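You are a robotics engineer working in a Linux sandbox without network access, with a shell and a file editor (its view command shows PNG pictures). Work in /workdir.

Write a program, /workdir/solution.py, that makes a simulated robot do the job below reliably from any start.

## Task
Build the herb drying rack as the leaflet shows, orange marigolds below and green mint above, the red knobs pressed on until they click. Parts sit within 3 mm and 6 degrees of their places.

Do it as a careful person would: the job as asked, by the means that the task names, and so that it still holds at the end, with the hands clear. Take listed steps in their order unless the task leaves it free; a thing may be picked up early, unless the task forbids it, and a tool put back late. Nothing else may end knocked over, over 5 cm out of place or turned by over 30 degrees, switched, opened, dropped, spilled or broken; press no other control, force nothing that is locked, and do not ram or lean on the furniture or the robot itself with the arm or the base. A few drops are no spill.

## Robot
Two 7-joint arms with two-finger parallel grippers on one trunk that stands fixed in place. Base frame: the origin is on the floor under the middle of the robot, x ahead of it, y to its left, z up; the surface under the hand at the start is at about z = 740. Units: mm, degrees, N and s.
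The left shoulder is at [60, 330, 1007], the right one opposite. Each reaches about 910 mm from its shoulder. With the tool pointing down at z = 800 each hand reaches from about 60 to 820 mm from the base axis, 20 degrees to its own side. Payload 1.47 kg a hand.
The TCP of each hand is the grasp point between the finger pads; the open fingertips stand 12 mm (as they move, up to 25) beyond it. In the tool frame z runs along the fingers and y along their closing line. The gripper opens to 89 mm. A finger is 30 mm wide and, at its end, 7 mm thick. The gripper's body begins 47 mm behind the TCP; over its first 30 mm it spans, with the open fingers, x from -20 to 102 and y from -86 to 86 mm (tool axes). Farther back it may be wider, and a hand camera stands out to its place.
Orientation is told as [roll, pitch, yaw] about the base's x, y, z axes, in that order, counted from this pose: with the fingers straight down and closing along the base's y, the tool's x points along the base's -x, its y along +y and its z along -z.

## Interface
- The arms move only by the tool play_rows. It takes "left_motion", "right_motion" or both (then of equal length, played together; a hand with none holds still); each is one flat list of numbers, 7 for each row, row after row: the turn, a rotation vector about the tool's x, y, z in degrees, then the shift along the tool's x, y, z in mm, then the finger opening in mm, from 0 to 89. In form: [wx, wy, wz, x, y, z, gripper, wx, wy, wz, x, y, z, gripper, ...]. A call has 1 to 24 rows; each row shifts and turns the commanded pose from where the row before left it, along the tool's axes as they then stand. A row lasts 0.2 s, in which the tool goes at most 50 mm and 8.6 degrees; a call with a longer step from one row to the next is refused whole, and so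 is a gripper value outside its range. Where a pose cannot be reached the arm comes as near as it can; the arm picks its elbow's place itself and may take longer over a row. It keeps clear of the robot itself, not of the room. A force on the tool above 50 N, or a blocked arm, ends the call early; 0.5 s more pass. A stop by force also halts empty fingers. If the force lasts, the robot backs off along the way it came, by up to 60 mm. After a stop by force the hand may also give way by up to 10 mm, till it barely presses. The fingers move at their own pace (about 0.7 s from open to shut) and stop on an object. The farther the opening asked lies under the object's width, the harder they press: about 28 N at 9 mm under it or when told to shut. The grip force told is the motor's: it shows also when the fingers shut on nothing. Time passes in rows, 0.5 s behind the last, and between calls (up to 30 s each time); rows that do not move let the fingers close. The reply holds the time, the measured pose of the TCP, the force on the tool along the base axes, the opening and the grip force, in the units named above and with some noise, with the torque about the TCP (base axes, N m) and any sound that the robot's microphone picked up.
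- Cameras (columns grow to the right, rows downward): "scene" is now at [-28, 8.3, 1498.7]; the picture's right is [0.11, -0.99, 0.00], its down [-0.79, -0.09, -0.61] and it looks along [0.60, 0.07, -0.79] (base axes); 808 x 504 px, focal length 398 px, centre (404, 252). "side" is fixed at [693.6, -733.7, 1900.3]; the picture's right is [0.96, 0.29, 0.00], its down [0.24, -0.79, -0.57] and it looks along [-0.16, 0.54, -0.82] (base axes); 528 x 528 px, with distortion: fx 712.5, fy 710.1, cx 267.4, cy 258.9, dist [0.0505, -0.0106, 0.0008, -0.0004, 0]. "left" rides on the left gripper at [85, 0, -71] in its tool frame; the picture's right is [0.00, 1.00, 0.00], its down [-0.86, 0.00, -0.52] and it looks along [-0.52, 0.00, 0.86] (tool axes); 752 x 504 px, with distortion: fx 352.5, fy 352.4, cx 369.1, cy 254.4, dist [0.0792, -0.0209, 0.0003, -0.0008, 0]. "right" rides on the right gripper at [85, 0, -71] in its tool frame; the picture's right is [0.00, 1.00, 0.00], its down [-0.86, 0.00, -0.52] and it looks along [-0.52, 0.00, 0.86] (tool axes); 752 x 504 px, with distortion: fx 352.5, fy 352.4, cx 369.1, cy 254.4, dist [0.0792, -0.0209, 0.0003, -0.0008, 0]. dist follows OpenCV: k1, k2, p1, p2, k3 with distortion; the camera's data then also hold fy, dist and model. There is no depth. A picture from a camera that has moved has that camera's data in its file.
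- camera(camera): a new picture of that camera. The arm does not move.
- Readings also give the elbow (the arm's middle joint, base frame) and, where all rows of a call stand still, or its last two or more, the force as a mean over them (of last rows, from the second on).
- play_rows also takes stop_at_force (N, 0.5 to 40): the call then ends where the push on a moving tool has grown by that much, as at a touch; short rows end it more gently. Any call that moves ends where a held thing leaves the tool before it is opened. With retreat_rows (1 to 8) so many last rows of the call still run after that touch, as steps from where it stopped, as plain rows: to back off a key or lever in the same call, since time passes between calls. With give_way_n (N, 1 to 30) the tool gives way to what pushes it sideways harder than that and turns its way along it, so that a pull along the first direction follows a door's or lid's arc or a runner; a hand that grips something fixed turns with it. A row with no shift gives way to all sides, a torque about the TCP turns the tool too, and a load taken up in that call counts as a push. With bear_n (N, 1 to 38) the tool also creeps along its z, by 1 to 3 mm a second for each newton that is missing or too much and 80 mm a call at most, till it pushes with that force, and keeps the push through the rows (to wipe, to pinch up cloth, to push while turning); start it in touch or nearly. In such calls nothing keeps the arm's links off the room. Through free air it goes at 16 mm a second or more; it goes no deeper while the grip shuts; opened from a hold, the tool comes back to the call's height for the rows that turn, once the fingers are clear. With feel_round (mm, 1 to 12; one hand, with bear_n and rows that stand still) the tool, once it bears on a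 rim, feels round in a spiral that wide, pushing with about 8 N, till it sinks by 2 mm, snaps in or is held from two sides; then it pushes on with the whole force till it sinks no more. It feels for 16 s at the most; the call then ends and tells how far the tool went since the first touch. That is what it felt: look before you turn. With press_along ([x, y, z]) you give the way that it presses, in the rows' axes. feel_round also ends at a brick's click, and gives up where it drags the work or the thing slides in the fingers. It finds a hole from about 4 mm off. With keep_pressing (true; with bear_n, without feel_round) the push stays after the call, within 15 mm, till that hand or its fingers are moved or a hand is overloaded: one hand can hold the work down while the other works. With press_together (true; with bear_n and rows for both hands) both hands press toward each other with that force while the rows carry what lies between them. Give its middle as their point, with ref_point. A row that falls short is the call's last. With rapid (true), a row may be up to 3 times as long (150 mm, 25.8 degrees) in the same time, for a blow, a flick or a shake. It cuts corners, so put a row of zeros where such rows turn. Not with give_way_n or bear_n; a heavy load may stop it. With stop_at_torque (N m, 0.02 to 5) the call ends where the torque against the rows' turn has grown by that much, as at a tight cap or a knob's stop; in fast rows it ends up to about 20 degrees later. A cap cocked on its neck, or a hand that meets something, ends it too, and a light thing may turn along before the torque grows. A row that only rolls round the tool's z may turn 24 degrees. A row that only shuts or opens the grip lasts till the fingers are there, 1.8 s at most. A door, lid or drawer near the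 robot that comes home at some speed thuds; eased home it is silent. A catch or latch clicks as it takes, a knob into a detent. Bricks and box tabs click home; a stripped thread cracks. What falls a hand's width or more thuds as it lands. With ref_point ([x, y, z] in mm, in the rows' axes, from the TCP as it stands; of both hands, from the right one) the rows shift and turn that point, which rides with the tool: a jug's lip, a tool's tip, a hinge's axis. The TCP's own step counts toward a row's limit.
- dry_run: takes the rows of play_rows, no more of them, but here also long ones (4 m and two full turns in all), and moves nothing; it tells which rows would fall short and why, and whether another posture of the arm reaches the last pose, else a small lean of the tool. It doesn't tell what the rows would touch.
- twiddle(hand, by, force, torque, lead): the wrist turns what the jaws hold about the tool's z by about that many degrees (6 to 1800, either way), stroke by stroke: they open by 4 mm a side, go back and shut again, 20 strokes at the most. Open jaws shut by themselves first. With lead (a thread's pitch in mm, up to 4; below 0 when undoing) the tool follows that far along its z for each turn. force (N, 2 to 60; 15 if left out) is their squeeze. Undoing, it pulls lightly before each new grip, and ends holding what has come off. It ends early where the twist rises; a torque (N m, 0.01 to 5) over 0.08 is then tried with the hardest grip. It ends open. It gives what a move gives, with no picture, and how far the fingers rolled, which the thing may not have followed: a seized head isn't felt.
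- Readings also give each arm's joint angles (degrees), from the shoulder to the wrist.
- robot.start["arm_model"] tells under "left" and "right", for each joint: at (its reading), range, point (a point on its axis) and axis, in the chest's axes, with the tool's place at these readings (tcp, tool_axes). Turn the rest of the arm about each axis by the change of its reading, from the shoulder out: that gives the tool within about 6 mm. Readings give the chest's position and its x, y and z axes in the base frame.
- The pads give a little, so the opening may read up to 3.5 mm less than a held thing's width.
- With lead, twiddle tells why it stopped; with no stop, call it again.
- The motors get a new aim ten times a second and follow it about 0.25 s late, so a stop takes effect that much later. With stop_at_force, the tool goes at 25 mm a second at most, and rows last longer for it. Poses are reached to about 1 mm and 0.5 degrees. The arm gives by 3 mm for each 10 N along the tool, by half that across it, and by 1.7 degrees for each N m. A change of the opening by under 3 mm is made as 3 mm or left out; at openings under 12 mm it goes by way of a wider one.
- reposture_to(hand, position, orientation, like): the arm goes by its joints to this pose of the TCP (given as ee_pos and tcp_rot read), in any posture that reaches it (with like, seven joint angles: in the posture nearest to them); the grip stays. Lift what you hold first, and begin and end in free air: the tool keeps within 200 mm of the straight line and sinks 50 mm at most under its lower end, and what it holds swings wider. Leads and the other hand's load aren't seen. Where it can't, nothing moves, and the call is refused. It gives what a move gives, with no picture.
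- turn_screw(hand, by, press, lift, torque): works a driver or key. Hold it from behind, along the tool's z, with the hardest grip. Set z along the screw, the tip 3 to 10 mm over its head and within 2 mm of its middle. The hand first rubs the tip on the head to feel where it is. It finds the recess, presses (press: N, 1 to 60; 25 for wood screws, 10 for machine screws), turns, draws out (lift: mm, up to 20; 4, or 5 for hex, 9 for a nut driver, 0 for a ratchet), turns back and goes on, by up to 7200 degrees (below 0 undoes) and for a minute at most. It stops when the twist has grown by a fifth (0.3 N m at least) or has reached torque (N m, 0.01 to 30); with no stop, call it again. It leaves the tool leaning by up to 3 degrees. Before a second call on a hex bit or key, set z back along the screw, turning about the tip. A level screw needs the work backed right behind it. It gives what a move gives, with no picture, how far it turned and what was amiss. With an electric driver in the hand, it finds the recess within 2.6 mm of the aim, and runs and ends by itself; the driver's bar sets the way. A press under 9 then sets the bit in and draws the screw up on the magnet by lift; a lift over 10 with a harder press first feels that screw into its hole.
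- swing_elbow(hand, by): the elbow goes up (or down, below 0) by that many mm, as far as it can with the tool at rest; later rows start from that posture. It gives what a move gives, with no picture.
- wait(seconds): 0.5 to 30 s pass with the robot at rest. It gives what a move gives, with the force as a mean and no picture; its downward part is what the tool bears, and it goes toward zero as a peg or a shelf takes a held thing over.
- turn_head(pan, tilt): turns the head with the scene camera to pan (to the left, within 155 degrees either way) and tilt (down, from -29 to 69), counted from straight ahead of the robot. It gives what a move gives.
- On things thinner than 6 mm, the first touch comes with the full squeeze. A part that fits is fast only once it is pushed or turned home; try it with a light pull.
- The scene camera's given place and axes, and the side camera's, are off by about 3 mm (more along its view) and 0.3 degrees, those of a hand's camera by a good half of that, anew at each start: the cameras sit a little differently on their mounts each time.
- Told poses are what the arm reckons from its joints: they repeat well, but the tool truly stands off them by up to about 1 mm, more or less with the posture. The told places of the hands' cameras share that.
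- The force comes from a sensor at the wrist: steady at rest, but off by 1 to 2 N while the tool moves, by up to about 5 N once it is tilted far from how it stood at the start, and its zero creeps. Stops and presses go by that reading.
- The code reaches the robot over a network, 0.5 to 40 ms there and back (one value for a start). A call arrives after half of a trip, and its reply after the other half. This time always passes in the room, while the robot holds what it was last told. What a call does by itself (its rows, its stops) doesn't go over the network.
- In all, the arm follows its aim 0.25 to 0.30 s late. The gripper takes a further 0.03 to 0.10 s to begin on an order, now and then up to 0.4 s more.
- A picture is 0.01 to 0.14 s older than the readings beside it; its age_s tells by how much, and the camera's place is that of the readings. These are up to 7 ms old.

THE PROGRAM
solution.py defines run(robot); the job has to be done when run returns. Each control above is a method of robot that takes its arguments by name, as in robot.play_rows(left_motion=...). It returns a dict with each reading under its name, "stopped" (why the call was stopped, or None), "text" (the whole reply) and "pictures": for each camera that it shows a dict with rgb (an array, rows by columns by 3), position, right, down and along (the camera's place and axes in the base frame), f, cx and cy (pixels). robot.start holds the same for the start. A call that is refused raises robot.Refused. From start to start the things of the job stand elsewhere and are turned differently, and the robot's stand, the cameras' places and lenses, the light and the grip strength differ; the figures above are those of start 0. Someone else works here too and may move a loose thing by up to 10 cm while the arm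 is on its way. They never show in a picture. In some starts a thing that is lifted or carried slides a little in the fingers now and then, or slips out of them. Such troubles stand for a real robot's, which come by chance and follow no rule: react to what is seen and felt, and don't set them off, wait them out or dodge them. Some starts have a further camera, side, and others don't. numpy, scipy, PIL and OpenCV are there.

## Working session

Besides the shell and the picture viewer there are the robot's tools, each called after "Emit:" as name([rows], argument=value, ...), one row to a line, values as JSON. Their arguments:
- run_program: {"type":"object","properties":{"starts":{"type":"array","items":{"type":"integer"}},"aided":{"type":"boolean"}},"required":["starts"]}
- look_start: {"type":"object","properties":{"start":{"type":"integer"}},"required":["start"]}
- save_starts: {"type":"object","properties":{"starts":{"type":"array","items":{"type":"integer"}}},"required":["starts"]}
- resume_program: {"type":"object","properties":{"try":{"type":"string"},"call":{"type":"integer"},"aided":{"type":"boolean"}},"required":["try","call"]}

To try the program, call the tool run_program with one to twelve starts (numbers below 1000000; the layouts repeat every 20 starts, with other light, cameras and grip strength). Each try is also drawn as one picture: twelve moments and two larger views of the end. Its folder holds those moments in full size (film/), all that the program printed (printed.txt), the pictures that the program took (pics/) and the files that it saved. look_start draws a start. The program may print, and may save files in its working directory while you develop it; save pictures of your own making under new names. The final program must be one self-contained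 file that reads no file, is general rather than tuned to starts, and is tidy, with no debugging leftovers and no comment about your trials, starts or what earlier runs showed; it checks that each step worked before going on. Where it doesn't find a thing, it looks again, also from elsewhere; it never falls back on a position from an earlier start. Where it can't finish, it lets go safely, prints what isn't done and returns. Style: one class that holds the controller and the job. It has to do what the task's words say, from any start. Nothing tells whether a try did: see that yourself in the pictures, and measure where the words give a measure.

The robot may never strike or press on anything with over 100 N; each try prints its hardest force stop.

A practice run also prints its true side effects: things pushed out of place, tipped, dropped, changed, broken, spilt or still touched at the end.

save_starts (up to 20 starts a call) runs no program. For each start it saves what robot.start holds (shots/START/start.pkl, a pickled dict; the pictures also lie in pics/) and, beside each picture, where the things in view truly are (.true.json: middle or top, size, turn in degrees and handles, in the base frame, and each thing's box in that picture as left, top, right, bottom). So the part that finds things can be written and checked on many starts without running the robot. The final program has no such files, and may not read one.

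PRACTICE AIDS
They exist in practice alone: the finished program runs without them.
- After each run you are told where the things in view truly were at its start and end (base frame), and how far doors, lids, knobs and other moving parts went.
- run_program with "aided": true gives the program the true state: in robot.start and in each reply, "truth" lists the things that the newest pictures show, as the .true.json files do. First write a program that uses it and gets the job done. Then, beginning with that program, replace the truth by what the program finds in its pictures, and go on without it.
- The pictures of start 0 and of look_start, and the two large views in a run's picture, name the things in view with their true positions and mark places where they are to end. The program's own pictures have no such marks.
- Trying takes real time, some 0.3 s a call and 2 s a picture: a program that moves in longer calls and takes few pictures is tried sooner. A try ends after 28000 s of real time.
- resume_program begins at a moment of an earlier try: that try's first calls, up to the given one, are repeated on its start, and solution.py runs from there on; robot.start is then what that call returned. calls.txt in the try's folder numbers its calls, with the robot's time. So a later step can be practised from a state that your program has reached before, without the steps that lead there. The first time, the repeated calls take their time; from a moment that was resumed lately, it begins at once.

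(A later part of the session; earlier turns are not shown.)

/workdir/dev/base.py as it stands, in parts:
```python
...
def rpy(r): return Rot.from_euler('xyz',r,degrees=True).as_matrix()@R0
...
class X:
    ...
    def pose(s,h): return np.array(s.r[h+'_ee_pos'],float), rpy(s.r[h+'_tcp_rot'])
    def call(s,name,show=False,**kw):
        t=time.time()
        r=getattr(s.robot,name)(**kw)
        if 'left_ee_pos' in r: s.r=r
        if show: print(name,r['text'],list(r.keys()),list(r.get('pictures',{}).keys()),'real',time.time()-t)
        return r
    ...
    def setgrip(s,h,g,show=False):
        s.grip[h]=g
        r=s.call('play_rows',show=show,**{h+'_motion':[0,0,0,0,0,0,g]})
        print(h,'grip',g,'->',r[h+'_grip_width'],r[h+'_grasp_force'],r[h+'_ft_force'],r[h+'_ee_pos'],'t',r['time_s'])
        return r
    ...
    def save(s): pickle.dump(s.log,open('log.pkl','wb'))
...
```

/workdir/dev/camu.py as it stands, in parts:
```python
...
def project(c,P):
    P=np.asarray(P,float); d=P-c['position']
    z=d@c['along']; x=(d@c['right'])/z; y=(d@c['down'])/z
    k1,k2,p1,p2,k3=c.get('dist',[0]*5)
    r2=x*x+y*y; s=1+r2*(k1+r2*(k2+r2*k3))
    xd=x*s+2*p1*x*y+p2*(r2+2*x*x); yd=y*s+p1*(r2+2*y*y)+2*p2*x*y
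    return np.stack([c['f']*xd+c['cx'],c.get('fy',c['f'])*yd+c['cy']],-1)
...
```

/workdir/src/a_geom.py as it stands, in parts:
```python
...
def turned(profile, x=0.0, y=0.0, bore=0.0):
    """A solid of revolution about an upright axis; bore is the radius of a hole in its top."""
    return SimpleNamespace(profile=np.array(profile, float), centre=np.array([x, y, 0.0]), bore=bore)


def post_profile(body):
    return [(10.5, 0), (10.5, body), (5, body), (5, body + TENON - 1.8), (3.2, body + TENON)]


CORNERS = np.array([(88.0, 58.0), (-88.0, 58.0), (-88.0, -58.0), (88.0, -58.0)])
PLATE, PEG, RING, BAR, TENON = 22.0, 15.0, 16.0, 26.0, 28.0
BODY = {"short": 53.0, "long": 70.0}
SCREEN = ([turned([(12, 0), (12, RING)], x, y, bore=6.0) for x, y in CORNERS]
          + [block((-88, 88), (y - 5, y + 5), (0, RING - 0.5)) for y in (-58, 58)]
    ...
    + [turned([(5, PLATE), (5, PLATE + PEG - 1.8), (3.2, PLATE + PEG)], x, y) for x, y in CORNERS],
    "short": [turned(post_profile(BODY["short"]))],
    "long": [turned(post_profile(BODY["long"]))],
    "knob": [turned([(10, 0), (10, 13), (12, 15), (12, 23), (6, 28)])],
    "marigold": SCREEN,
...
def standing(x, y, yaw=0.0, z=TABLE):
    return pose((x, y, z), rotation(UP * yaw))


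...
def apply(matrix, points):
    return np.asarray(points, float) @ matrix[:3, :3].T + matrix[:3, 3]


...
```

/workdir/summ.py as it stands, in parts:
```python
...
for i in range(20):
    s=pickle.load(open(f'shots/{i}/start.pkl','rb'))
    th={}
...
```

View /tmp/m.png

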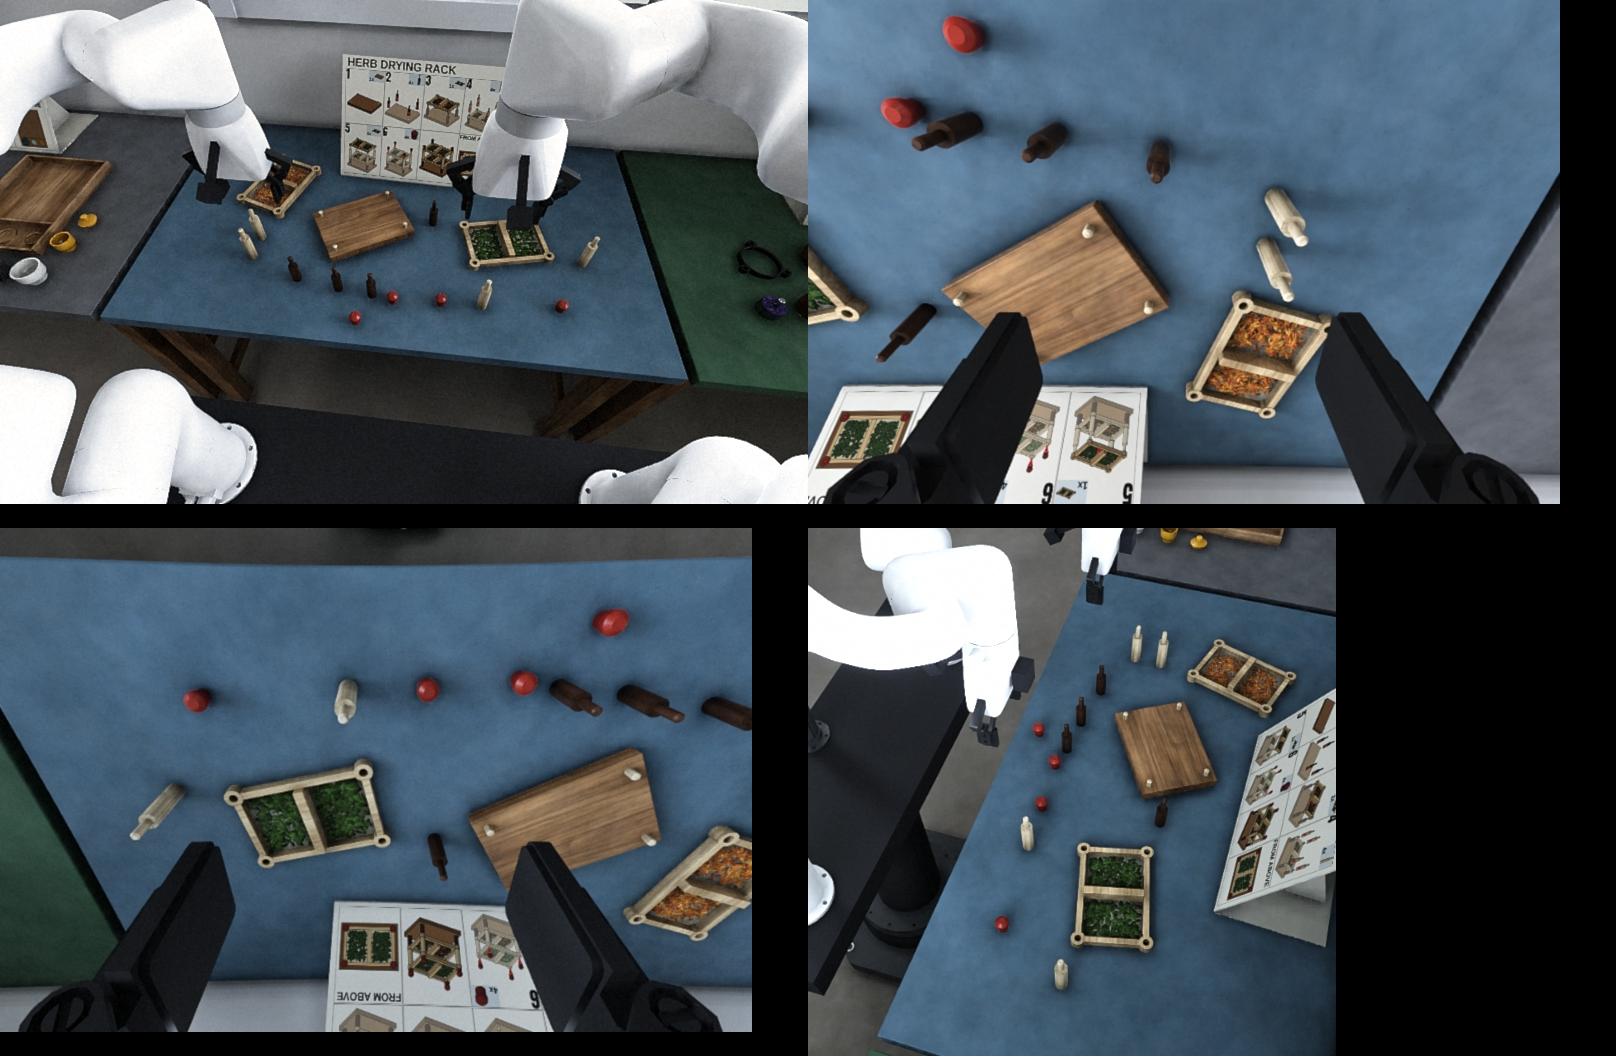

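```bash
cd /workdir && python3 - <<'E'
import re
s=open('src/a_geom.py').read()
s=s.replace('''def post_profile(body):
    return [(10.5, 0), (10.5, body), (5, body), (5, body + TENON - 1.8), (3.2, body + TENON)]
''','''def post(body, height):
    return [turned([(10.5, 0), (10.5, body), (5, body), (5, height - 1.8), (3.2, height)])]
''').replace('''PLATE, PEG, RING, BAR, TENON = 22.0, 15.0, 16.0, 26.0, 28.0
BODY = {"short": 53.0, "long": 70.0}
''','''PLATE, PEG, RING, BAR = 22.0, 15.0, 16.0, 26.0
''').replace('''    "short": [turned(post_profile(BODY["short"]))],
    "long": [turned(post_profile(BODY["long"]))],
''','''    "short": post(50, 81),
    "long": post(70, 98),
''')
open('src/a_geom.py','w').write(s)
E
cp solution.py dev/test006.py; sed -n 135,160p runs/005_start12/calls.txt | cut -c1-200; cat runs/006_start12/printed.txt | cut -c1-330 | head -60
```

```text
135 187.9 s play_rows
136 189.3 s play_rows
137 189.3 s camera
138 190.4 s play_rows
139 191.5 s play_rows
140 193.2 s play_rows
141 195.1 s play_rows
142 196.1 s play_rows
143 196.1 s camera
144 196.9 s play_rows
145 200.4 s play_rows
146 202.0 s play_rows
147 203.1 s play_rows
148 203.1 s camera
149 203.9 s play_rows
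150 206.4 s play_rows
151 208.6 s play_rows
152 210.1 s play_rows
153 210.1 s camera
154 211.4 s play_rows
155 212.6 s play_rows
156 214.0 s play_rows
157 216.2 s play_rows
158 216.9 s play_rows
159 216.9 s camera
160 217.9 s play_rows
right to [ 590 -273  950] err [ 0.9 -0.6 -1.6] [ 0.2  0.1 -0.1] F [0.4, 0.0, -0.2] T [0.0, 0.09, -0.01] w 39.6 J7 -157.2 elb 1268.2 t 208.7  [] []
right to [ 590 -273  875] err [ 0.2 -0.3 -0.8] [ 0.2  0.1 -0.2] F [0.7, -0.2, -0.3] T [0.02, 0.12, -0.01] w 39.6 J7 -153.3 elb 1253.0 t 209.8  [] []
snap 0 screen pick right
right to [ 590. -273.  875.] err [ 0.4 -0.5 -0.4] [ 0.2 -0.  -0.2] F [0.7, -0.2, -0.3] T [0.03, 0.12, 0.0] w 39.6 J7 -153.3 elb 1253.1 t 210.7  [] []
right to [ 590. -273.  774.] err [ 0.4  0.5 -0.4] [ 0.2 -0.  -0.1] F [1.4, 0.2, 0.0] T [-0.03, 0.21, -0.02] w 39.6 J7 -146.8 elb 1216.0 t 211.8  [] []
right grip 0 -> 14.0 22.8 [0.7, 0.0, -0.3] [590.1, -273.6, 773.1] t 213.0
snap 1 screen held right
right to [ 590. -273. 1000.] err [  -0.3   -0.7 -154.9] [ 0.2  0.1 -0.1] F [0.6, -0.2, -0.5] T [0.01, 0.11, -0.01] w 0.0 J7 -151.7 elb 1244.9 t 214.4  ['stopped in row 4 (right hand): the held thing left the tool; the commanded pose is now the measured one'] []
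(['stopped in row 4 (right hand): the held thing left the tool; the commanded pose is now the measured one'], ['stopped', 'text', 'time_s', 'head pan, tilt', 'truth', 'pictures'])
right to [ 590. -273.  950.] err [-0.2 -0.5  0.4] [ 0.2 -0.  -0.1] F [0.8, 0.0, -0.4] T [-0.02, 0.14, -0.01] w 40.0 J7 -157.5 elb 1269.9 t 215.5  [] []
right to [ 590. -273.  875.] err [0.2 0.1 0. ] [ 0.1  0.1 -0.1] F [0.8, -0.1, -0.2] T [0.01, 0.12, -0.01] w 40.0 J7 -153.4 elb 1252.8 t 216.6  [] []
snap 2 screen pick right
right to [ 590. -272.  875.] err [-0.3 -0.2  0.4] [ 0.2  0.1 -0.1] F [0.7, 0.1, -0.3] T [-0.02, 0.13, -0.01] w 40.0 J7 -153.3 elb 1254.0 t 217.4  [] []
right to [ 590. -272.  774.] err [-0.3  0.1  0.5] [ 0.1  0.2 -0.1] F [0.6, -0.8, 0.0] T [0.0, 0.16, 0.0] w 40.3 J7 -146.9 elb 1216.9 t 218.6  [] []
right grip 0 -> 14.0 23.1 [0.6, -0.2, -0.2] [589.8, -271.8, 774.1] t 219.7
snap 3 screen held right
right to [ 590. -272. 1000.] err [-0.2 -0.6  0.4] [ 0.1  0.1 -0.1] F [0.4, -0.2, -1.1] T [0.02, 0.08, -0.01] w 14.0 J7 -158.9 elb 1275.1 t 222.7  [] []
([], ['stopped', 'text', 'time_s', 'head pan, tilt', 'truth', 'pictures'])
right to [ 532   23 1010] err [ 1.5 -0.5  1. ] [ 0.2  0.1 -0.1] F [0.4, -0.1, -0.7] T [0.03, 0.06, 0.0] w 14.0 J7 -123.0 elb 1225.0 t 224.9  [] []
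snap 4 screen hover right
right to [ 552   23 1000] err [0.9 0.3 0.6] [ 0.2  0.1 -0. ] F [0.8, 0.5, -1.1] T [-0.05, 0.1, -0.01] w 14.0 J7 -123.4 elb 1209.1 t 225.7  [] []
snap 5 screen hover right
right to [532  23 964] err [ 1.  -0.8  0.2] [ 0.1 -0.1 -0.2] F [0.5, -0.6, -1.0] T [0.07, 0.09, -0.01] w 14.0 J7 -119.9 elb 1213.9 t 226.7  [] []
[533.1, 23.5, 960.2] [0.0, 0.2, -1.1] [0.2, -1.2, 7.4] 231.2 ([], ['stopped', 'text', 'time_s', 'head pan, tilt', 'truth', 'pictures'])
right grip 40 -> 40.3 0.1 [0.6, -0.2, -0.2] [533.0, 23.5, 960.2] t 232.8
right to [ 532   23 1000] err [ 0.  -0.9 -5. ] [ 0.   0.4 -0.2] F [0.8, -0.2, -0.4] T [0.03, 0.15, -0.02] w 40.3 J7 -120.7 elb 1216.8 t 233.5  [] []
snap 6 done right
right to [ 532.   23. 1000.] err [-0.1 -1.  -4.8] [-0.1  0.3 -0.2] F [0.6, -0.1, -0.3] T [0.01, 0.12, -0.02] w 40.3 J7 -120.7 elb 1217.0 t 234.3  [] []
right to [ 400 -400 1000] err [-2.  -0.8 -2.7] [-0.2  0.5  0. ] F [0.8, 0.4, -0.1] T [-0.03, 0.14, -0.01] w 40.3 J7 -96.9 elb 1222.9 t 237.3  [] []
left to [ 298  114 1000] err [-0.2  0.8 -0.3] [0.1 0.  0. ] F [-0.7, 0.0, 0.0] T [0.02, -0.1, 0.0] w 49.7 J7 -62.7 elb 1273.9 t 240.2  [] []
left to [298 114 870] err [-0.5  0.2 -0.1] [0.1 0.  0. ] F [-0.7, 0.0, 0.2] T [0.0, -0.09, 0.0] w 49.7 J7 -63.5 elb 1291.9 t 242.3  [] []
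snap 7 knob pick left
left to [298. 114. 870.] err [-0.4  0.1  0. ] [0.1 0.  0.1] F [-0.6, 0.0, 0.1] T [0.01, -0.08, 0.0] w 49.7 J7 -63.5 elb 1291.9 t 243.1  [] []
left to [298. 114. 771.] err [0.1 0.3 0.9] [0.1 0.  0.1] F [-0.4, -0.4, 0.5] T [0.05, -0.06, 0.0] w 49.7 J7 -72.7 elb 1301.9 t 244.4  [] []
left grip 0 -> 23.6 23.4 [-0.6, 0.0, -0.2] [297.8, 114.2, 771.4] t 245.5
snap 8 knob held left
left to [ 298.  114. 1000.] err [-0.9  0.6  1.1] [ 0.1 -0.   0.1] F [-0.8, 0.0, 0.0] T [0.01, -0.11, -0.01] w 23.6 J7 -62.2 elb 1273.0 t 247.3  [] []
left to [ 475.5  112.  1000. ] err [-0.8  0.1  0.8] [ 0.1 -0.1  0. ] F [-0.8, -0.2, 0.1] T [0.04, -0.11, 0.0] w 23.6 J7 -90.7 elb 1301.0 t 249.0  [] []
left to [475.5 112.  985. ] err [-0.7  0.2  0.8] [0.1 0.  0.1] F [-0.6, 0.1, 0.5] T [-0.01, -0.08, 0.0] w 23.6 J7 -91.3 elb 1300.9 t 249.8  [] []
snap 9 knob hover left
left to [475.5 112.  960. ] err [ 1.9 -0.8  9. ] [-0.3 -0.3  0. ] F [-2.2, 0.6, 14.2] T [0.04, -0.07, 0.01] w 23.6 J7 -92.5 elb 1300.0 t 250.6  [] []
set [475.6, 111.9, 969.0] [-0.2, 0.0, 60.0] [-1.0, 0.1, 6.1] 253.5 ([], ['stopped', 'text', 'time_s', 'head pan, tilt', 'truth', 'pictures'])
left grip 50 -> 50.0 0.0 [-0.8, -0.1, 0.2] [475.5, 111.8, 969.0] t 254.9
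left to [475.5 112.  985. ] err [-0.9  0.7 -3.5] [0.2 0.2 0.1] F [-0.8, -0.1, 0.0] T [0.03, -0.11, 0.0] w 50.0 J7 -91.5 elb 1300.1 t 256.4  [] []
snap 10 knob on left
[[476.0, 112.0, 956.0], [358.0, -105.0, 754.0], [367.0, 251.0, 754.0], [389.0, 25.0, 754.0]]
left grip 0 -> 23.9 22.5 [-0.7, -0.1, 0.1] [474.6, 113.0, 980.9] t 257.6
left to [475.5 112.  973. ] err [1.7 0.1 4.5] [-0.2 -0.1  0. ] F [-2.4, 0.8, 14.8] T [0.0, -0.06, -0.01] w 23.6 J7 -92.2 elb 1300.0 t 258.4  [] []
press 5 [476.2, 112.8, 977.6] [0.0, 0.0, 60.0] [-1.0, -0.2, 5.0] 260.1 ([], ['stopped', 'text', 'time_s', 'head pan, tilt', 'truth', 'pictures'])
press 10 [476.2, 112.6, 977.5] [-0.1, 0.0, 60.1] [-1.5, 0.2, 10.1] 261.9 ([], ['stopped', 'text', 'time_s', 'head pan, tilt', 'truth', 'pictures'])
press 15 [477.3, 112.6, 977.3] [-0.3, 0.1, 60.0] [-2.4, 0.6, 14.9] 263.6 ([], ['stopped', 'text', 'time_s', 'head pan, tilt', 'truth', 'pictures'])
press 20 [476.9, 112.8, 969.2] [-0.3, 0.1, 60.0] [-1.5, 0.8, 14.7] 265.4 ([], ['stopped', 'text', 'time_s', 'head pan, tilt', 'truth', 'pictures'])
press 25 [478.5, 111.6, 967.0] [-0.3, 0.0, 60.1] [-3.1, 1.8, 25.1] 267.1 ([], ['stopped', 'text', 'time_s', 'head pan, tilt', 'truth', 'pictures'])
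press 30 [479.0, 111.4, 966.9] [-0.5, 0.1, 60.1] [-3.3, 2.0, 29.7] 268.9 ([], ['stopped', 'text', 'time_s', 'head pan, tilt', 'truth', 'pictures'])
press 35 [479.3, 110.8, 967.0] [-0.6, 0.2, 60.1] [-3.4, 1.9, 34.9] 270.6 ([], ['stopped', 'text', 'time_s', 'head pan, tilt', 'truth', 'pictures'])
left to [ 475.5  112.  1000. ] err [ -4.4   2.  -20.2] [0.7 0.4 0. ] F [-0.6, 0.1, 0.4] T [-0.03, -0.08, 0.0] w 23.6 J7 -90.6 elb 1300.9 t 271.4  [] []
snap 11 knob pressed left
[[470.0, 113.0, 969.0], [358.0, -105.0, 754.0], [367.0, 251.0, 754.0], [389.0, 25.0, 754.0]]
left to [ 475.5  112.  1000. ] err [ -4.2   2.2 -20.1] [0.7 0.4 0.1] F [-0.7, 0.3, 0.4] T [-0.06, -0.09, 0.01] w 23.6 J7 -90.7 elb 1301.0 t 272.2  [] []
left to [ 400  400 1000] err [ -3.1   1.6 -15.7] [0.7 0.4 0.1] F [-0.6, 0.1, 0.3] T [-0.02, -0.09, 0.0] w 23.6 J7 -99.3 elb 1235.0 t 275.1  [] []
```

```bash
cd /workdir && cat dev/base.py > solution.py && cat >> solution.py <<'E'
class Z(X):
    def tail(s,r): return r['text'].split('head pan')[1].split('\n')[1:], r.get('heard')
    def go(s,h,p1,rot,grip=None,step=40,fine=0,**kw):
        R1=rpy(rot) if np.ndim(rot)==1 else rot
        for k in range(fine+1):
            rows=s.rows(h,p1,R1,grip,step)
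            for i in range(0,len(rows),24):
                r=s.call('play_rows',**{h+'_motion':[float(v) for x in rows[i:i+24] for v in x]},**kw)
                if r['stopped']: break
            p,R=s.pose(h)
            print(h,'to',np.round(p1,1),'err',np.round(p-p1,1),np.round(Rot.from_matrix(R@R1.T).as_rotvec(degrees=True),1),'F',r[h+'_ft_force'],'w',r[h+'_grip_width'],'t',r['time_s'],kw or '',s.tail(r))
        return r
    def still(s,h,n,tag,**kw):
        r=s.call('play_rows',**{h+'_motion':[0,0,0,0,0,0,s.grip[h]]*n},**kw); print(tag,kw,r[h+'_ee_pos'],r[h+'_tcp_rot'],r[h+'_ft_force'],r[h+'_ft_torque'],r['time_s'],s.tail(r)); return r
    def snap(s,c,tag='',show=False):
        r=s.call('camera',camera=c)
        s.log.append((tag,c,r,dict(s.r))); print('snap',len(s.log)-1,tag,c,[(t['name'][:6],t['centre'],t['tilt']) for t in r['truth'] if t['centre'][2]>860])
        return r
def run(robot):
    x=Z(robot); x.grip={'left':50,'right':50}
    YAW={'left':60,'right':-60}
    def park(h):
        p,R=x.pose(h); x.go(h,[p[0],p[1],1000],R); x.go(h,[400,400 if h=='left' else -400,1000],[0,0,YAW[h]])
    h='right'; xy=(590,-273); rot=[0,0,-3]
    c=(532,23)
    x.go(h,[*c,1010],[0,0,-1]); x.snap(h,'tenons'); 
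    for k in range(3):
        x.go(h,[*xy,950],rot,grip=40); x.go(h,[*xy,875],rot); r=x.snap(h,'screen pick'); t=[t for t in r['truth'] if 'mint' in t['name']][0]; xy=t['centre'][:2]; rot=[0,0,t['yaw']+90]
        x.go(h,[*xy,875],rot); x.go(h,[*xy,774],rot,fine=3); x.setgrip(h,0)
        r=x.go(h,[*xy,1000],rot,step=20)
        if not r['stopped']: break
    rot=[0,0,-1]
    x.go(h,[*c,1010],rot); x.go(h,[c[0]+20,c[1],1000],rot); x.snap(h,'screen hover'); x.go(h,[*c,966],rot,fine=4); x.snap(h,'screen low')
    x.still(h,1,'feel',bear_n=9,feel_round=5)
    x.still(h,10,'bear',bear_n=9,give_way_n=1)
    x.snap(h,'screen in')
    x.setgrip(h,40); x.go(h,[*c,1000],rot); r=x.snap(h,'done'); park(h)
    if [t for t in r['truth'] if 'mint' in t['name']][0]['centre'][2]>913: x.save(); return
    def knob(h,xy,c,mode):
        rot=[0,0,YAW[h]]
        x.go(h,[*xy,1000],rot,grip=50); x.go(h,[*xy,870],rot); r=x.snap(h,'knob pick')
        t=min([t for t in r['truth'] if 'knob' in t['name']],key=lambda t:np.hypot(*(np.array(t['centre'][:2])-xy))); xy=t['centre'][:2]
        x.go(h,[*xy,870],rot);x.go(h,[*xy,771],rot); r=x.setgrip(h,0)
        if r[h+'_grip_width']<20: x.setgrip(h,50); park(h); return
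        x.go(h,[*xy,1000],rot); x.go(h,[*c,1000],rot); x.go(h,[*c,985],rot); x.snap(h,'knob hover'); x.go(h,[*c,960],rot,fine=1)
        x.still(h,1,'feel',bear_n=9,feel_round=4)
        x.setgrip(h,50); x.go(h,[*c,1000],rot); r=x.snap(h,'knob on')
        x.setgrip(h,0); x.go(h,[*c,975],rot,fine=1)
        if mode=='bear':
            for f in (5,10,15,20,25,30,35): x.still(h,6,'press',bear_n=f,keep_pressing=True)
        elif mode=='bear1': x.still(h,14,'press',bear_n=34)
        else: r=x.go(h,[*c,950],rot,step=1.5,stop_at_force=34)
        x.go(h,[*c,1000],rot,grip=0);  r=x.snap(h,'knob pressed')
        park(h)
    knob('left',(298,114),(475.5,112),'bear')
    knob('left',(367,251),(591.5,110),'rows')
    knob('right',(358,-105),(472.5,-64),'bear1')
    x.save()
E
```

```text
(no output)
```

Emit:
resume_program(try="005_start12", call=150, aided=true)

```text
start 12: the program ran to its end; ended at 364 s after 86 calls; force stops 0; side effects: none; picture: runs/007_start12/film.png
truly, at the start (base frame, mm): drying rack base middle [532.0, 23.0, 758.0], turned 89.0 degrees; marigold screen middle [645.0, 375.0, 753.0], turned 79.0 degrees; mint screen middle [590.0, -273.0, 753.0], turned -93.0 degrees; short post middle [289.0, 177.0, 780.0], turned 48.0 degrees; long post middle [417.0, 285.0, 789.0], turned -69.0 degrees; short post middle [403.0, -67.0, 780.0], turned -101.0 degrees; long post middle [416.0, -280.0, 789.0], turned -81.0 degrees; short post middle [315.0, 308.0, 780.0], turned -166.0 degrees; long post middle [478.0, 401.0, 789.0], turned -83.0 degrees; short post middle [358.0, 90.0, 780.0], turned -11.0 degrees; long post middle [461.0, -306.0, 789.0], turned -108.0 degrees; post knob middle [298.0, 114.0, 754.0], turned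 -178.0 degrees; post knob middle [358.0, -105.0, 754.0], turned -57.0 degrees; post knob middle [367.0, 251.0, 754.0], turned -89.0 degrees; post knob middle [389.0, 25.0, 754.0], turned -98.0 degrees
truly, at the end (base frame, mm): drying rack base middle [532.0, 23.0, 758.0], turned 89.0 degrees; marigold screen middle [532.0, 23.0, 825.0], turned 89.0 degrees; mint screen middle [533.0, 23.0, 911.0], turned -91.0 degrees; short post middle [475.0, 112.0, 802.0], turned 51.0 degrees; long post middle [476.0, 112.0, 877.0], turned -63.0 degrees; short post middle [589.0, -66.0, 802.0], turned -101.0 degrees; long post middle [474.0, -64.0, 877.0], turned -77.0 degrees; short post middle [473.0, -64.0, 803.0], turned -165.0 degrees; long post middle [591.0, 110.0, 877.0], turned -77.0 degrees; short post middle [591.0, 110.0, 803.0], turned -11.0 degrees; long post middle [589.0, -66.0, 877.0], turned -101.0 degrees; post knob middle [275.0, 69.0, 754.0], turned -159.0 degrees; post knob middle [474.0, -64.0, 928.0], turned -56.0 degrees; post knob middle [591.0, 110.0, 928.0], turned -89.0 degrees; post knob middle [389.0, 25.0, 754.0], turned -98.0 degrees; lavender basket middle [425.0, -775.0, 763.0], turned -90.0 degrees
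 ] err [ 0.1 -0.1  0.8] [ 0.1  0.  -0.1] F [0.7, 0.2, -0.4] w 23.6 t 330.1  ([], None)
right to [472.5 -64.  985. ] err [-0.1 -0.3  0.1] [-0.4 -0.1 -0.1] F [0.6, 0.0, -0.2] w 23.6 t 330.8  ([], None)
snap 12 knob hover right [('mint s', [533.0, 23.0, 911.0], 0), ('long p', [476.0, 112.0, 877.0], 0), ('long p', [473.0, -64.0, 877.0], 0), ('long p', [592.0, 110.0, 877.0], 0), ('long p', [589.0, -66.0, 877.0], 0), ('post k', [473.0, -65.0, 969.0], 1), ('post k', [592.0, 110.0, 928.0], 0), ('leafle', [783.0, -40.0, 873.0], 0)]
right to [472.5 -64.  960. ] err [ 0.3  0.8 -0.5] [ 0.1 -0.  -0.1] F [0.7, 0.1, -0.5] w 23.6 t 332.4  ([], None)
right to [472.5 -64.  960. ] err [0.4 0.7 0. ] [ 0.1 -0.   0.4] F [0.8, 0.5, -0.3] w 23.6 t 333.2  ([], None)
feel {'bear_n': 9, 'feel_round': 4} [474.7, -62.9, 945.2] [0.3, 0.1, -60.2] [-1.0, 0.2, 8.9] [-0.09, 0.17, -0.03] 351.2 ([], None)
right grip 50 -> 50.4 0.0 [0.8, 0.3, -0.6] [474.6, -63.0, 945.4] t 352.6
right to [ 472.5  -64.  1000. ] err [-0.6 -0.7 -4.5] [ 0.1 -0.2  0.1] F [0.9, 0.3, -0.1] w 50.0 t 353.6  ([], None)
snap 13 knob on right [('mint s', [532.0, 23.0, 911.0], 0), ('long p', [475.0, 112.0, 877.0], 0), ('long p', [474.0, -64.0, 877.0], 0), ('long p', [592.0, 110.0, 877.0], 0), ('long p', [589.0, -66.0, 877.0], 0), ('post k', [474.0, -64.0, 930.0], 0), ('post k', [591.0, 110.0, 928.0], 0), ('leafle', [783.0, -40.0, 873.0], 0)]
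right grip 0 -> 0.0 15.1 [0.9, 0.4, -0.6] [472.2, -65.2, 995.7] t 354.8
right to [472.5 -64.  975. ] err [-0.6 -0.8 -0.7] [-0.1  0.1  0.1] F [1.3, 0.5, -0.4] w 0.0 t 355.5  ([], None)
right to [472.5 -64.  975. ] err [ 0.   0.7 -0.1] [-0.  -0.1  0.1] F [1.0, 0.2, -0.6] w 0.0 t 356.3  ([], None)
press {'bear_n': 34} [476.7, -61.3, 966.4] [1.0, 0.2, -60.0] [-6.5, -3.7, 33.9] [-0.23, 0.35, -0.03] 359.6 (['heard: snap'], 'snap')
right to [ 472.5  -64.  1000. ] err [ -3.6  -1.7 -20. ] [-0.5  0.8 -0. ] F [0.8, 0.6, -0.2] w 0.0 t 360.4  ([], None)
snap 14 knob pressed right [('mint s', [533.0, 23.0, 911.0], 0), ('long p', [476.0, 112.0, 877.0], 0), ('long p', [474.0, -64.0, 877.0], 0), ('long p', [591.0, 110.0, 877.0], 0), ('long p', [589.0, -66.0, 877.0], 0), ('post k', [474.0, -64.0, 928.0], 0), ('post k', [591.0, 110.0, 928.0], 0), ('leafle', [783.0, -40.0, 873.0], 0)]
right to [ 468.9  -65.7 1000. ] err [-0.5  0.   0.2] [-0.1 -0.1 -0. ] F [1.1, 0.4, -0.6] w 0.0 t 361.2  ([], None)
right to [ 400 -400 1000] err [ 0.4 -0.6  1.5] [-0.1  0.  -0. ] F [0.9, 0.6, -0.7] w 0.0 t 363.5  ([], None)
```

```bash
cd /workdir && cut -c1-420 runs/007_start12/printed.txt | head -82
```

```text
right to [ 532   23 1010] err [ 0.4 -0.4 -0.9] [-0.2  0.  -0.3] F [0.7, -0.1, -0.4] w 49.7 t 210.2  ([], None)
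snap 0 tenons right [('long p', [476.0, 112.0, 877.0], 0), ('long p', [473.0, -64.0, 877.0], 0), ('long p', [591.0, 110.0, 877.0], 0), ('long p', [590.0, -66.0, 877.0], 0), ('leafle', [783.0, -40.0, 873.0], 0)]
right to [ 590 -273  950] err [ 1.7  0.5 -0.3] [0.  0.  0.3] F [0.8, -0.1, -0.4] w 39.6 t 213.2  ([], None)
right to [ 590 -273  875] err [ 0.5  0.5 -0.3] [0.  0.  0.3] F [1.0, 0.7, -0.5] w 39.6 t 214.1  ([], None)
snap 1 screen pick right [('long p', [476.0, 112.0, 877.0], 0), ('long p', [473.0, -64.0, 877.0], 0), ('long p', [591.0, 110.0, 877.0], 0), ('long p', [590.0, -66.0, 877.0], 0), ('leafle', [783.0, -40.0, 873.0], 0)]
right to [ 590. -273.  875.] err [-0.7  0.   0.1] [ 0.   0.  -0.2] F [0.8, 0.0, -0.4] w 39.6 t 214.9  ([], None)
right to [ 590. -273.  774.] err [-0.4  0.1  0.2] [ 0.   0.  -0.2] F [0.8, 0.0, -0.3] w 39.6 t 216.2  ([], None)
right to [ 590. -273.  774.] err [0.3 0.1 0.1] [0.  0.  0.3] F [0.8, 0.1, -0.3] w 39.6 t 216.9  ([], None)
right to [ 590. -273.  774.] err [0.3 0.2 0. ] [ 0.   0.  -0.3] F [0.8, -0.1, -0.5] w 39.6 t 217.7  ([], None)
right to [ 590. -273.  774.] err [-0.9  0.2  0.1] [0.  0.  0.3] F [0.8, -0.1, -0.4] w 39.6 t 218.4  ([], None)
right grip 0 -> 14.0 23.1 [0.7, -0.1, -0.6] [589.1, -272.9, 774.0] t 219.6
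right to [ 590. -273. 1000.] err [ 0.8 -1.1 -0.3] [ 0.1  0.1 -0.1] F [0.7, -0.2, -1.3] w 14.0 t 222.7  ([], None)
right to [ 532   23 1010] err [ 1.   0.3 -0.7] [ 0.1  0.1 -0.1] F [0.6, -0.2, -1.3] w 14.0 t 225.0  ([], None)
right to [ 552   23 1000] err [0.4 0.2 0.6] [ 0.1  0.1 -0.1] F [0.7, 0.0, -1.4] w 14.0 t 225.9  ([], None)
snap 2 screen hover right [('mint s', [553.0, 23.0, 980.0], 0), ('long p', [476.0, 112.0, 877.0], 0), ('long p', [473.0, -64.0, 877.0], 0), ('long p', [591.0, 110.0, 877.0], 0), ('long p', [590.0, -66.0, 877.0], 0), ('leafle', [783.0, -40.0, 873.0], 0)]
right to [532  23 966] err [-0.4 -1.1  0.1] [ 0.1 -0.  -0.2] F [0.5, 0.1, -1.0] w 14.0 t 226.9  ([], None)
right to [532  23 966] err [0.6 0.4 0. ] [-0.4  0.   0.3] F [0.6, 0.0, -1.2] w 14.0 t 227.6  ([], None)
right to [532  23 966] err [-0.6 -0.2 -0.4] [ 0.1  0.1 -0.2] F [0.6, -0.2, -1.0] w 14.0 t 228.4  ([], None)
right to [532  23 966] err [0.6 0.1 0. ] [ 0.1 -0.2  0.1] F [0.6, -0.3, -1.2] w 14.0 t 229.3  ([], None)
right to [532  23 966] err [-0.4  0.1 -0.1] [ 0.2 -0.2  0.1] F [0.8, -0.1, -1.2] w 14.0 t 230.1  ([], None)
snap 3 screen low right [('mint s', [532.0, 23.0, 945.0], 0), ('long p', [476.0, 112.0, 877.0], 0), ('long p', [473.0, -64.0, 877.0], 0), ('long p', [591.0, 110.0, 877.0], 0), ('long p', [590.0, -66.0, 877.0], 0), ('leafle', [783.0, -40.0, 873.0], 0)]
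feel {'bear_n': 9, 'feel_round': 5} [533.9, 29.1, 933.4] [0.2, -0.2, -0.9] [-0.9, -2.5, 8.2] [-0.05, 0.21, -0.01] 249.2 ([], None)
bear {'bear_n': 9, 'give_way_n': 1} [532.2, 25.7, 932.4] [0.2, -0.3, -0.8] [-0.1, -2.4, 7.6] [-0.06, 0.21, 0.02] 251.8 ([], None)
snap 4 screen in right [('mint s', [533.0, 26.0, 911.0], 0), ('long p', [476.0, 113.0, 877.0], 2), ('long p', [474.0, -62.0, 877.0], 1), ('long p', [592.0, 112.0, 877.0], 2), ('long p', [590.0, -64.0, 877.0], 2), ('leafle', [783.0, -40.0, 873.0], 0)]
right grip 40 -> 40.3 0.1 [0.6, -0.2, -0.2] [532.4, 25.8, 932.5] t 253.2
right to [ 532   23 1000] err [-0.1  0.4 -6.2] [0. 0. 0.] F [0.5, -0.2, -0.3] w 40.3 t 254.9  ([], None)
snap 5 done right [('mint s', [532.0, 24.0, 911.0], 0), ('long p', [475.0, 112.0, 877.0], 0), ('long p', [473.0, -64.0, 877.0], 0), ('long p', [591.0, 110.0, 877.0], 0), ('long p', [589.0, -66.0, 877.0], 0), ('leafle', [783.0, -40.0, 873.0], 0)]
right to [ 531.9   23.4 1000. ] err [-0.6  1.   0.6] [0.  0.  0.1] F [0.4, -0.2, -0.6] w 40.3 t 255.7  ([], None)
right to [ 400 -400 1000] err [ 0.  -0.6  1.3] [-0.2  0.3  0.1] F [0.6, -0.2, 0.0] w 40.3 t 259.4  ([], None)
left to [ 298  114 1000] err [0.1 0.7 0.4] [0.  0.  0.1] F [-0.7, 0.0, 0.1] w 49.7 t 262.4  ([], None)
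left to [298 114 870] err [-0.4 -1.4  0.3] [0.1 0.1 0. ] F [-1.1, 0.2, 0.4] w 49.7 t 264.5  ([], None)
snap 6 knob pick left [('mint s', [532.0, 24.0, 911.0], 0), ('long p', [475.0, 112.0, 877.0], 0), ('long p', [473.0, -64.0, 877.0], 0), ('long p', [591.0, 110.0, 877.0], 0), ('long p', [589.0, -66.0, 877.0], 0)]
left to [298. 114. 870.] err [-0.4 -0.7  0.3] [0.  0.  0.1] F [-0.9, 0.2, 0.5] w 49.7 t 265.3  ([], None)
left to [298. 114. 771.] err [ 0.4  0.7 -0.2] [0.1 0.2 0.1] F [-0.7, 0.1, 0.1] w 49.7 t 266.4  ([], None)
left grip 0 -> 0.0 18.2 [-0.9, 0.1, 0.3] [298.4, 114.7, 770.8] t 267.6
left grip 50 -> 50.0 0.1 [-0.9, 0.1, 0.2] [298.4, 114.7, 770.8] t 268.7
left to [ 298.4  114.7 1000. ] err [-1.3  1.2 -0.3] [-0.1 -0.2 -0.1] F [-0.9, 0.0, -0.5] w 50.0 t 270.5  ([], None)
left to [ 400  400 1000] err [ 1.9  0.  -0.6] [-0.3  0.1 -0.1] F [-0.7, 0.0, 0.3] w 50.0 t 272.6  ([], None)
left to [ 367  251 1000] err [-0.8  0.4 -0.3] [0. 0. 0.] F [-0.8, 0.2, 0.4] w 50.0 t 274.8  ([], None)
left to [367 251 870] err [-0.3  0.7 -0.3] [ 0.3 -0.1 -0.1] F [-0.8, 0.0, 0.0] w 50.0 t 276.3  ([], None)
snap 7 knob pick left [('mint s', [532.0, 24.0, 911.0], 0), ('long p', [475.0, 112.0, 877.0], 0), ('long p', [473.0, -64.0, 877.0], 0), ('long p', [591.0, 110.0, 877.0], 0), ('long p', [589.0, -66.0, 877.0], 0)]
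left to [367. 251. 870.] err [ 1.  -0.1 -0.3] [-0.2 -0.1  0. ] F [-0.6, -0.2, 0.3] w 50.0 t 277.1  ([], None)
left to [367. 251. 771.] err [-1.4 -0.3  0.5] [-0.1  0.3  0.1] F [-1.0, -0.2, 0.2] w 50.0 t 279.0  ([], None)
left grip 0 -> 23.6 22.8 [-0.9, -0.2, 0.4] [365.6, 250.7, 771.5] t 280.1
left to [ 367.  251. 1000.] err [-0.4 -0.9 -0.6] [0.1 0.2 0.1] F [-1.2, 0.2, -0.2] w 23.6 t 281.9  ([], None)
left to [ 591.5  110.  1000. ] err [ 0.3 -1.4  1.2] [ 0.2 -0.2 -0.1] F [-1.0, 0.3, 0.3] w 23.6 t 283.8  ([], None)
left to [591.5 110.  985. ] err [-0.4  0.9 -0.1] [-0.1 -0.1  0. ] F [-0.8, 0.6, -0.1] w 23.6 t 284.6  ([], None)
snap 8 knob hover left [('mint s', [532.0, 24.0, 911.0], 0), ('long p', [475.0, 112.0, 877.0], 0), ('long p', [473.0, -64.0, 877.0], 0), ('long p', [591.0, 110.0, 877.0], 0), ('long p', [589.0, -66.0, 877.0], 0), ('post k', [592.0, 112.0, 967.0], 0), ('leafle', [783.0, -40.0, 873.0], 0)]
left to [591.5 110.  960. ] err [-0.3  0.3  1.3] [-0.2 -0.1  0. ] F [-0.9, 0.3, 0.3] w 23.6 t 285.4  ([], None)
left to [591.5 110.  960. ] err [ 0.2 -0.8 -1.1] [-0.1 -0.   0. ] F [-0.9, -0.1, 0.1] w 23.6 t 286.1  ([], None)
feel {'bear_n': 9, 'feel_round': 4} [594.1, 108.6, 946.1] [0.2, -0.1, 59.6] [-1.9, -0.1, 8.2] [0.05, -0.01, 0.0] 304.1 ([], None)
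left grip 50 -> 50.4 0.0 [-0.7, -0.4, 0.3] [593.7, 108.8, 946.3] t 305.6
left to [ 591.5  110.  1000. ] err [-0.9  0.1 -5. ] [ 0.  -0.1  0.5] F [-0.3, 0.0, 0.3] w 50.4 t 306.6  ([], None)
snap 9 knob on left [('mint s', [533.0, 23.0, 911.0], 0), ('long p', [476.0, 112.0, 877.0], 0), ('long p', [473.0, -64.0, 877.0], 0), ('long p', [592.0, 110.0, 877.0], 0), ('long p', [589.0, -66.0, 877.0], 0), ('post k', [592.0, 110.0, 930.0], 0), ('leafle', [783.0, -40.0, 873.0], 0)]
left grip 0 -> 0.0 17.1 [-0.7, -0.1, 0.4] [590.7, 110.4, 994.6] t 307.8
left to [591.5 110.  975. ] err [-0.2  0.3 -0.2] [-0.   0.4 -0. ] F [-0.5, -0.1, 0.2] w 0.0 t 308.6  ([], None)
left to [591.5 110.  975. ] err [-0.2 -0.8  0. ] [-0.  -0.2 -0.1] F [-0.9, -0.2, 0.2] w 0.0 t 309.3  ([], None)
left to [591.5 110.  950. ] err [ 3.6 -1.  16.7] [-0.4 -1.1 -0.1] F [-2.4, -0.3, 25.3] w 0.0 t 313.2 {'stop_at_force': 34} (['heard: snap'], 'snap')
left to [ 591.5  110.  1000. ] err [ -3.2  -0.5 -17.2] [ 0.3  1.1 -0.1] F [-1.6, -0.6, 0.1] w 0.0 t 314.1  ([], None)
snap 10 knob pressed left [('mint s', [533.0, 23.0, 911.0], 0), ('long p', [476.0, 112.0, 877.0], 0), ('long p', [473.0, -64.0, 877.0], 0), ('long p', [592.0, 110.0, 877.0], 0), ('long p', [589.0, -66.0, 877.0], 0), ('post k', [592.0, 110.0, 928.0], 0), ('leafle', [783.0, -40.0, 873.0], 0)]
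left to [ 588.3  109.5 1000. ] err [-0.3  0.1 -0.4] [-0.   0.1 -0. ] F [-0.7, -0.5, 0.1] w 0.0 t 314.9  ([], None)
left to [ 400  400 1000] err [ 0.9 -0.7  1.1] [-0.   0.1  0.1] F [-0.7, -0.2, 0.2] w 0.0 t 318.1  ([], None)
right to [ 358 -105 1000] err [ 0.6 -1.3 -0.4] [-0.2 -0.1 -0. ] F [0.8, 0.3, -0.2] w 50.4 t 321.0  ([], None)
right to [ 358 -105  870] err [-0.1  0.1 -0.2] [-0.3 -0.1 -0. ] F [0.8, -0.3, -0.1] w 50.4 t 322.3  ([], None)
snap 11 knob pick right [('mint s', [533.0, 23.0, 911.0], 0), ('long p', [476.0, 112.0, 877.0], 0), ('long p', [473.0, -64.0, 877.0], 0), ('long p', [592.0, 110.0, 877.0], 0), ('long p', [589.0, -66.0, 877.0], 0), ('post k', [592.0, 110.0, 928.0], 0), ('leafle', [783.0, -40.0, 873.0], 0)]
right to [ 358. -105.  870.] err [0.2 0.8 0.2] [ 0.3 -0.1 -0. ] F [0.8, 0.2, -0.2] w 50.4 t 323.9  ([], None)
right to [ 358. -105.  771.] err [-0.1 -0.3  0.1] [ 0.2  0.1 -0.1] F [0.7, 0.2, -0.5] w 50.4 t 325.1  ([], None)
right grip 0 -> 23.6 22.6 [0.8, 0.2, -0.3] [357.5, -104.7, 770.8] t 326.2
right to [ 358. -105. 1000.] err [-0.1 -0.1 -0.4] [ 0.1  0.  -0.1] F [0.7, 0.2, -0.8] w 23.6 t 327.9  ([], None)
right to [ 472.5  -64.  1000. ] err [ 0.1 -0.1  0.8] [ 0.1  0.  -0.1] F [0.7, 0.2, -0.4] w 23.6 t 330.1  ([], None)
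right to [472.5 -64.  985. ] err [-0.1 -0.3  0.1] [-0.4 -0.1 -0.1] F [0.6, 0.0, -0.2] w 23.6 t 330.8  ([], None)
snap 12 knob hover right [('mint s', [533.0, 23.0, 911.0], 0), ('long p', [476.0, 112.0, 877.0], 0), ('long p', [473.0, -64.0, 877.0], 0), ('long p', [592.0, 110.0, 877.0], 0), ('long p', [589.0, -66.0, 877.0], 0), ('post k', [473.0, -65.0, 969.0], 1), ('post k', [592.0, 110.0, 928.0], 0), ('leafle', [783.0, -40.0, 873.0], 0)]
right to [472.5 -64.  960. ] err [ 0.3  0.8 -0.5] [ 0.1 -0.  -0.1] F [0.7, 0.1, -0.5] w 23.6 t 332.4  ([], None)
right to [472.5 -64.  960. ] err [0.4 0.7 0. ] [ 0.1 -0.   0.4] F [0.8, 0.5, -0.3] w 23.6 t 333.2  ([], None)
feel {'bear_n': 9, 'feel_round': 4} [474.7, -62.9, 945.2] [0.3, 0.1, -60.2] [-1.0, 0.2, 8.9] [-0.09, 0.17, -0.03] 351.2 ([], None)
right grip 50 -> 50.4 0.0 [0.8, 0.3, -0.6] [474.6, -63.0, 945.4] t 352.6
right to [ 472.5  -64.  1000. ] err [-0.6 -0.7 -4.5] [ 0.1 -0.2  0.1] F [0.9, 0.3, -0.1] w 50.0 t 353.6  ([], None)
snap 13 knob on right [('mint s', [532.0, 23.0, 911.0], 0), ('long p', [475.0, 112.0, 877.0], 0), ('long p', [474.0, -64.0, 877.0], 0), ('long p', [592.0, 110.0, 877.0], 0), ('long p', [589.0, -66.0, 877.0], 0), ('post k', [474.0, -64.0, 930.0], 0), ('post k', [591.0, 110.0, 928.0], 0), ('leafle', [783.0, -40.0, 873.0], 0)]
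right grip 0 -> 0.0 15.1 [0.9, 0.4, -0.6] [472.2, -65.2, 995.7] t 354.8
right to [472.5 -64.  975. ] err [-0.6 -0.8 -0.7] [-0.1  0.1  0.1] F [1.3, 0.5, -0.4] w 0.0 t 355.5  ([], None)
right to [472.5 -64.  975. ] err [ 0.   0.7 -0.1] [-0.  -0.1  0.1] F [1.0, 0.2, -0.6] w 0.0 t 356.3  ([], None)
press {'bear_n': 34} [476.7, -61.3, 966.4] [1.0, 0.2, -60.0] [-6.5, -3.7, 33.9] [-0.23, 0.35, -0.03] 359.6 (['heard: snap'], 'snap')
```

```bash
cd /workdir && cat > dev/t_col.py <<'E'
import sys; sys.path[:0]=['dev','src']
from a_geom import *
from camu import *
import pickle, json, glob
import matplotlib; matplotlib.use('Agg'); import matplotlib.pyplot as plt
KIND={'drying rack base':'base','marigold screen':'marigold','mint screen':'mint','short post':'short','long post':'long','post knob':'knob','leaflet':'leaflet'}
rng=np.random.default_rng(0)
def pts(k):
    n=150
    if k=='base': return [('base',np.c_[rng.uniform(-70,70,n),rng.uniform(-70,70,n),np.full(n,22)])]
    if k in('short','long'): return [(k,np.c_[rng.uniform(-4,4,(30,2)),rng.uniform(10,45,30)])]
    if k=='knob': return [(k,np.c_[rng.uniform(-5,5,(30,2)),rng.uniform(12,22,30)])]
    if k=='leaflet': return []
    return [('frame',np.c_[rng.uniform(-2,2,40),rng.uniform(-50,50,40),np.full(40,25)]),(k,np.c_[rng.uniform(30,65,n)*rng.choice([-1,1],n),rng.uniform(-35,35,n),np.full(n,6)])]
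D={}
for i in range(20):
    s=pickle.load(open(f'shots/{i}/start.pkl','rb'))
    for cam in('left','right'):
        c=s['pictures'][cam]; img=cv2.GaussianBlur(c['rgb'].astype(np.float32),(0,0),.8)
        L=np.log(img+6)
        blue=(L[...,2]-L[...,0]>.35); tab=np.median(img[blue],0); print(i,cam,tab.round(),np.round(np.log(tab[0]/tab[2]),2),np.round(np.log(tab[1]/tab[2]),2),blue.mean().round(2), 'noise',np.median(np.abs(c['rgb']-img)[blue]).round(1))
        T=np.log(tab+6)
        D.setdefault('table',[]).append((L[blue][rng.integers(0,blue.sum(),200)],T))
        D.setdefault('finger',[]).append((L[380:440,150:190].reshape(-1,3)[::40],T))
        for t in json.load(open(f'shots/{i}/pics/000_{cam}.true.json'))['things']:
            if t['name'] not in KIND: continue
            M=standing(*t['centre'][:2],t['yaw'])
            for nm,P in pts(KIND[t['name']]):
                uv=project(c,apply(M,P)).round().astype(int); ok=(uv[:,0]>0)&(uv[:,0]<751)&(uv[:,1]>0)&(uv[:,1]<305)
                D.setdefault(nm,[]).append((L[uv[ok,1],uv[ok,0]],T))
fig,ax=plt.subplots(2,2,figsize=(16,13))
col=dict(table='b',finger='k',base='saddlebrown',short='purple',long='y',knob='r',frame='c',marigold='orange',mint='g')
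for nm,v in D.items():
    for row,norm in enumerate((0,1)):
        A=np.vstack([a-t*norm for a,t in v]); A=A[rng.permutation(len(A))[:1500]]
        ax[row,0].plot(A[:,0]-A[:,2],A[:,0]-A[:,1],'.',ms=2,color=col[nm],label=nm); ax[row,1].plot(A[:,0]-A[:,2],A[:,1],'.',ms=2,color=col[nm])
for a in ax.flat: a.grid()
ax[0,0].legend(markerscale=8); plt.tight_layout(); plt.savefig('/tmp/m.png',dpi=90)
E
python3 dev/t_col.py
```

```text
Traceback (most recent call last):
  File "/workdir/dev/t_col.py", line 5, in <module>
    import matplotlib; matplotlib.use('Agg'); import matplotlib.pyplot as plt
    ^^^^^^^^^^^^^^^^^
ModuleNotFoundError: No module named 'matplotlib'
```

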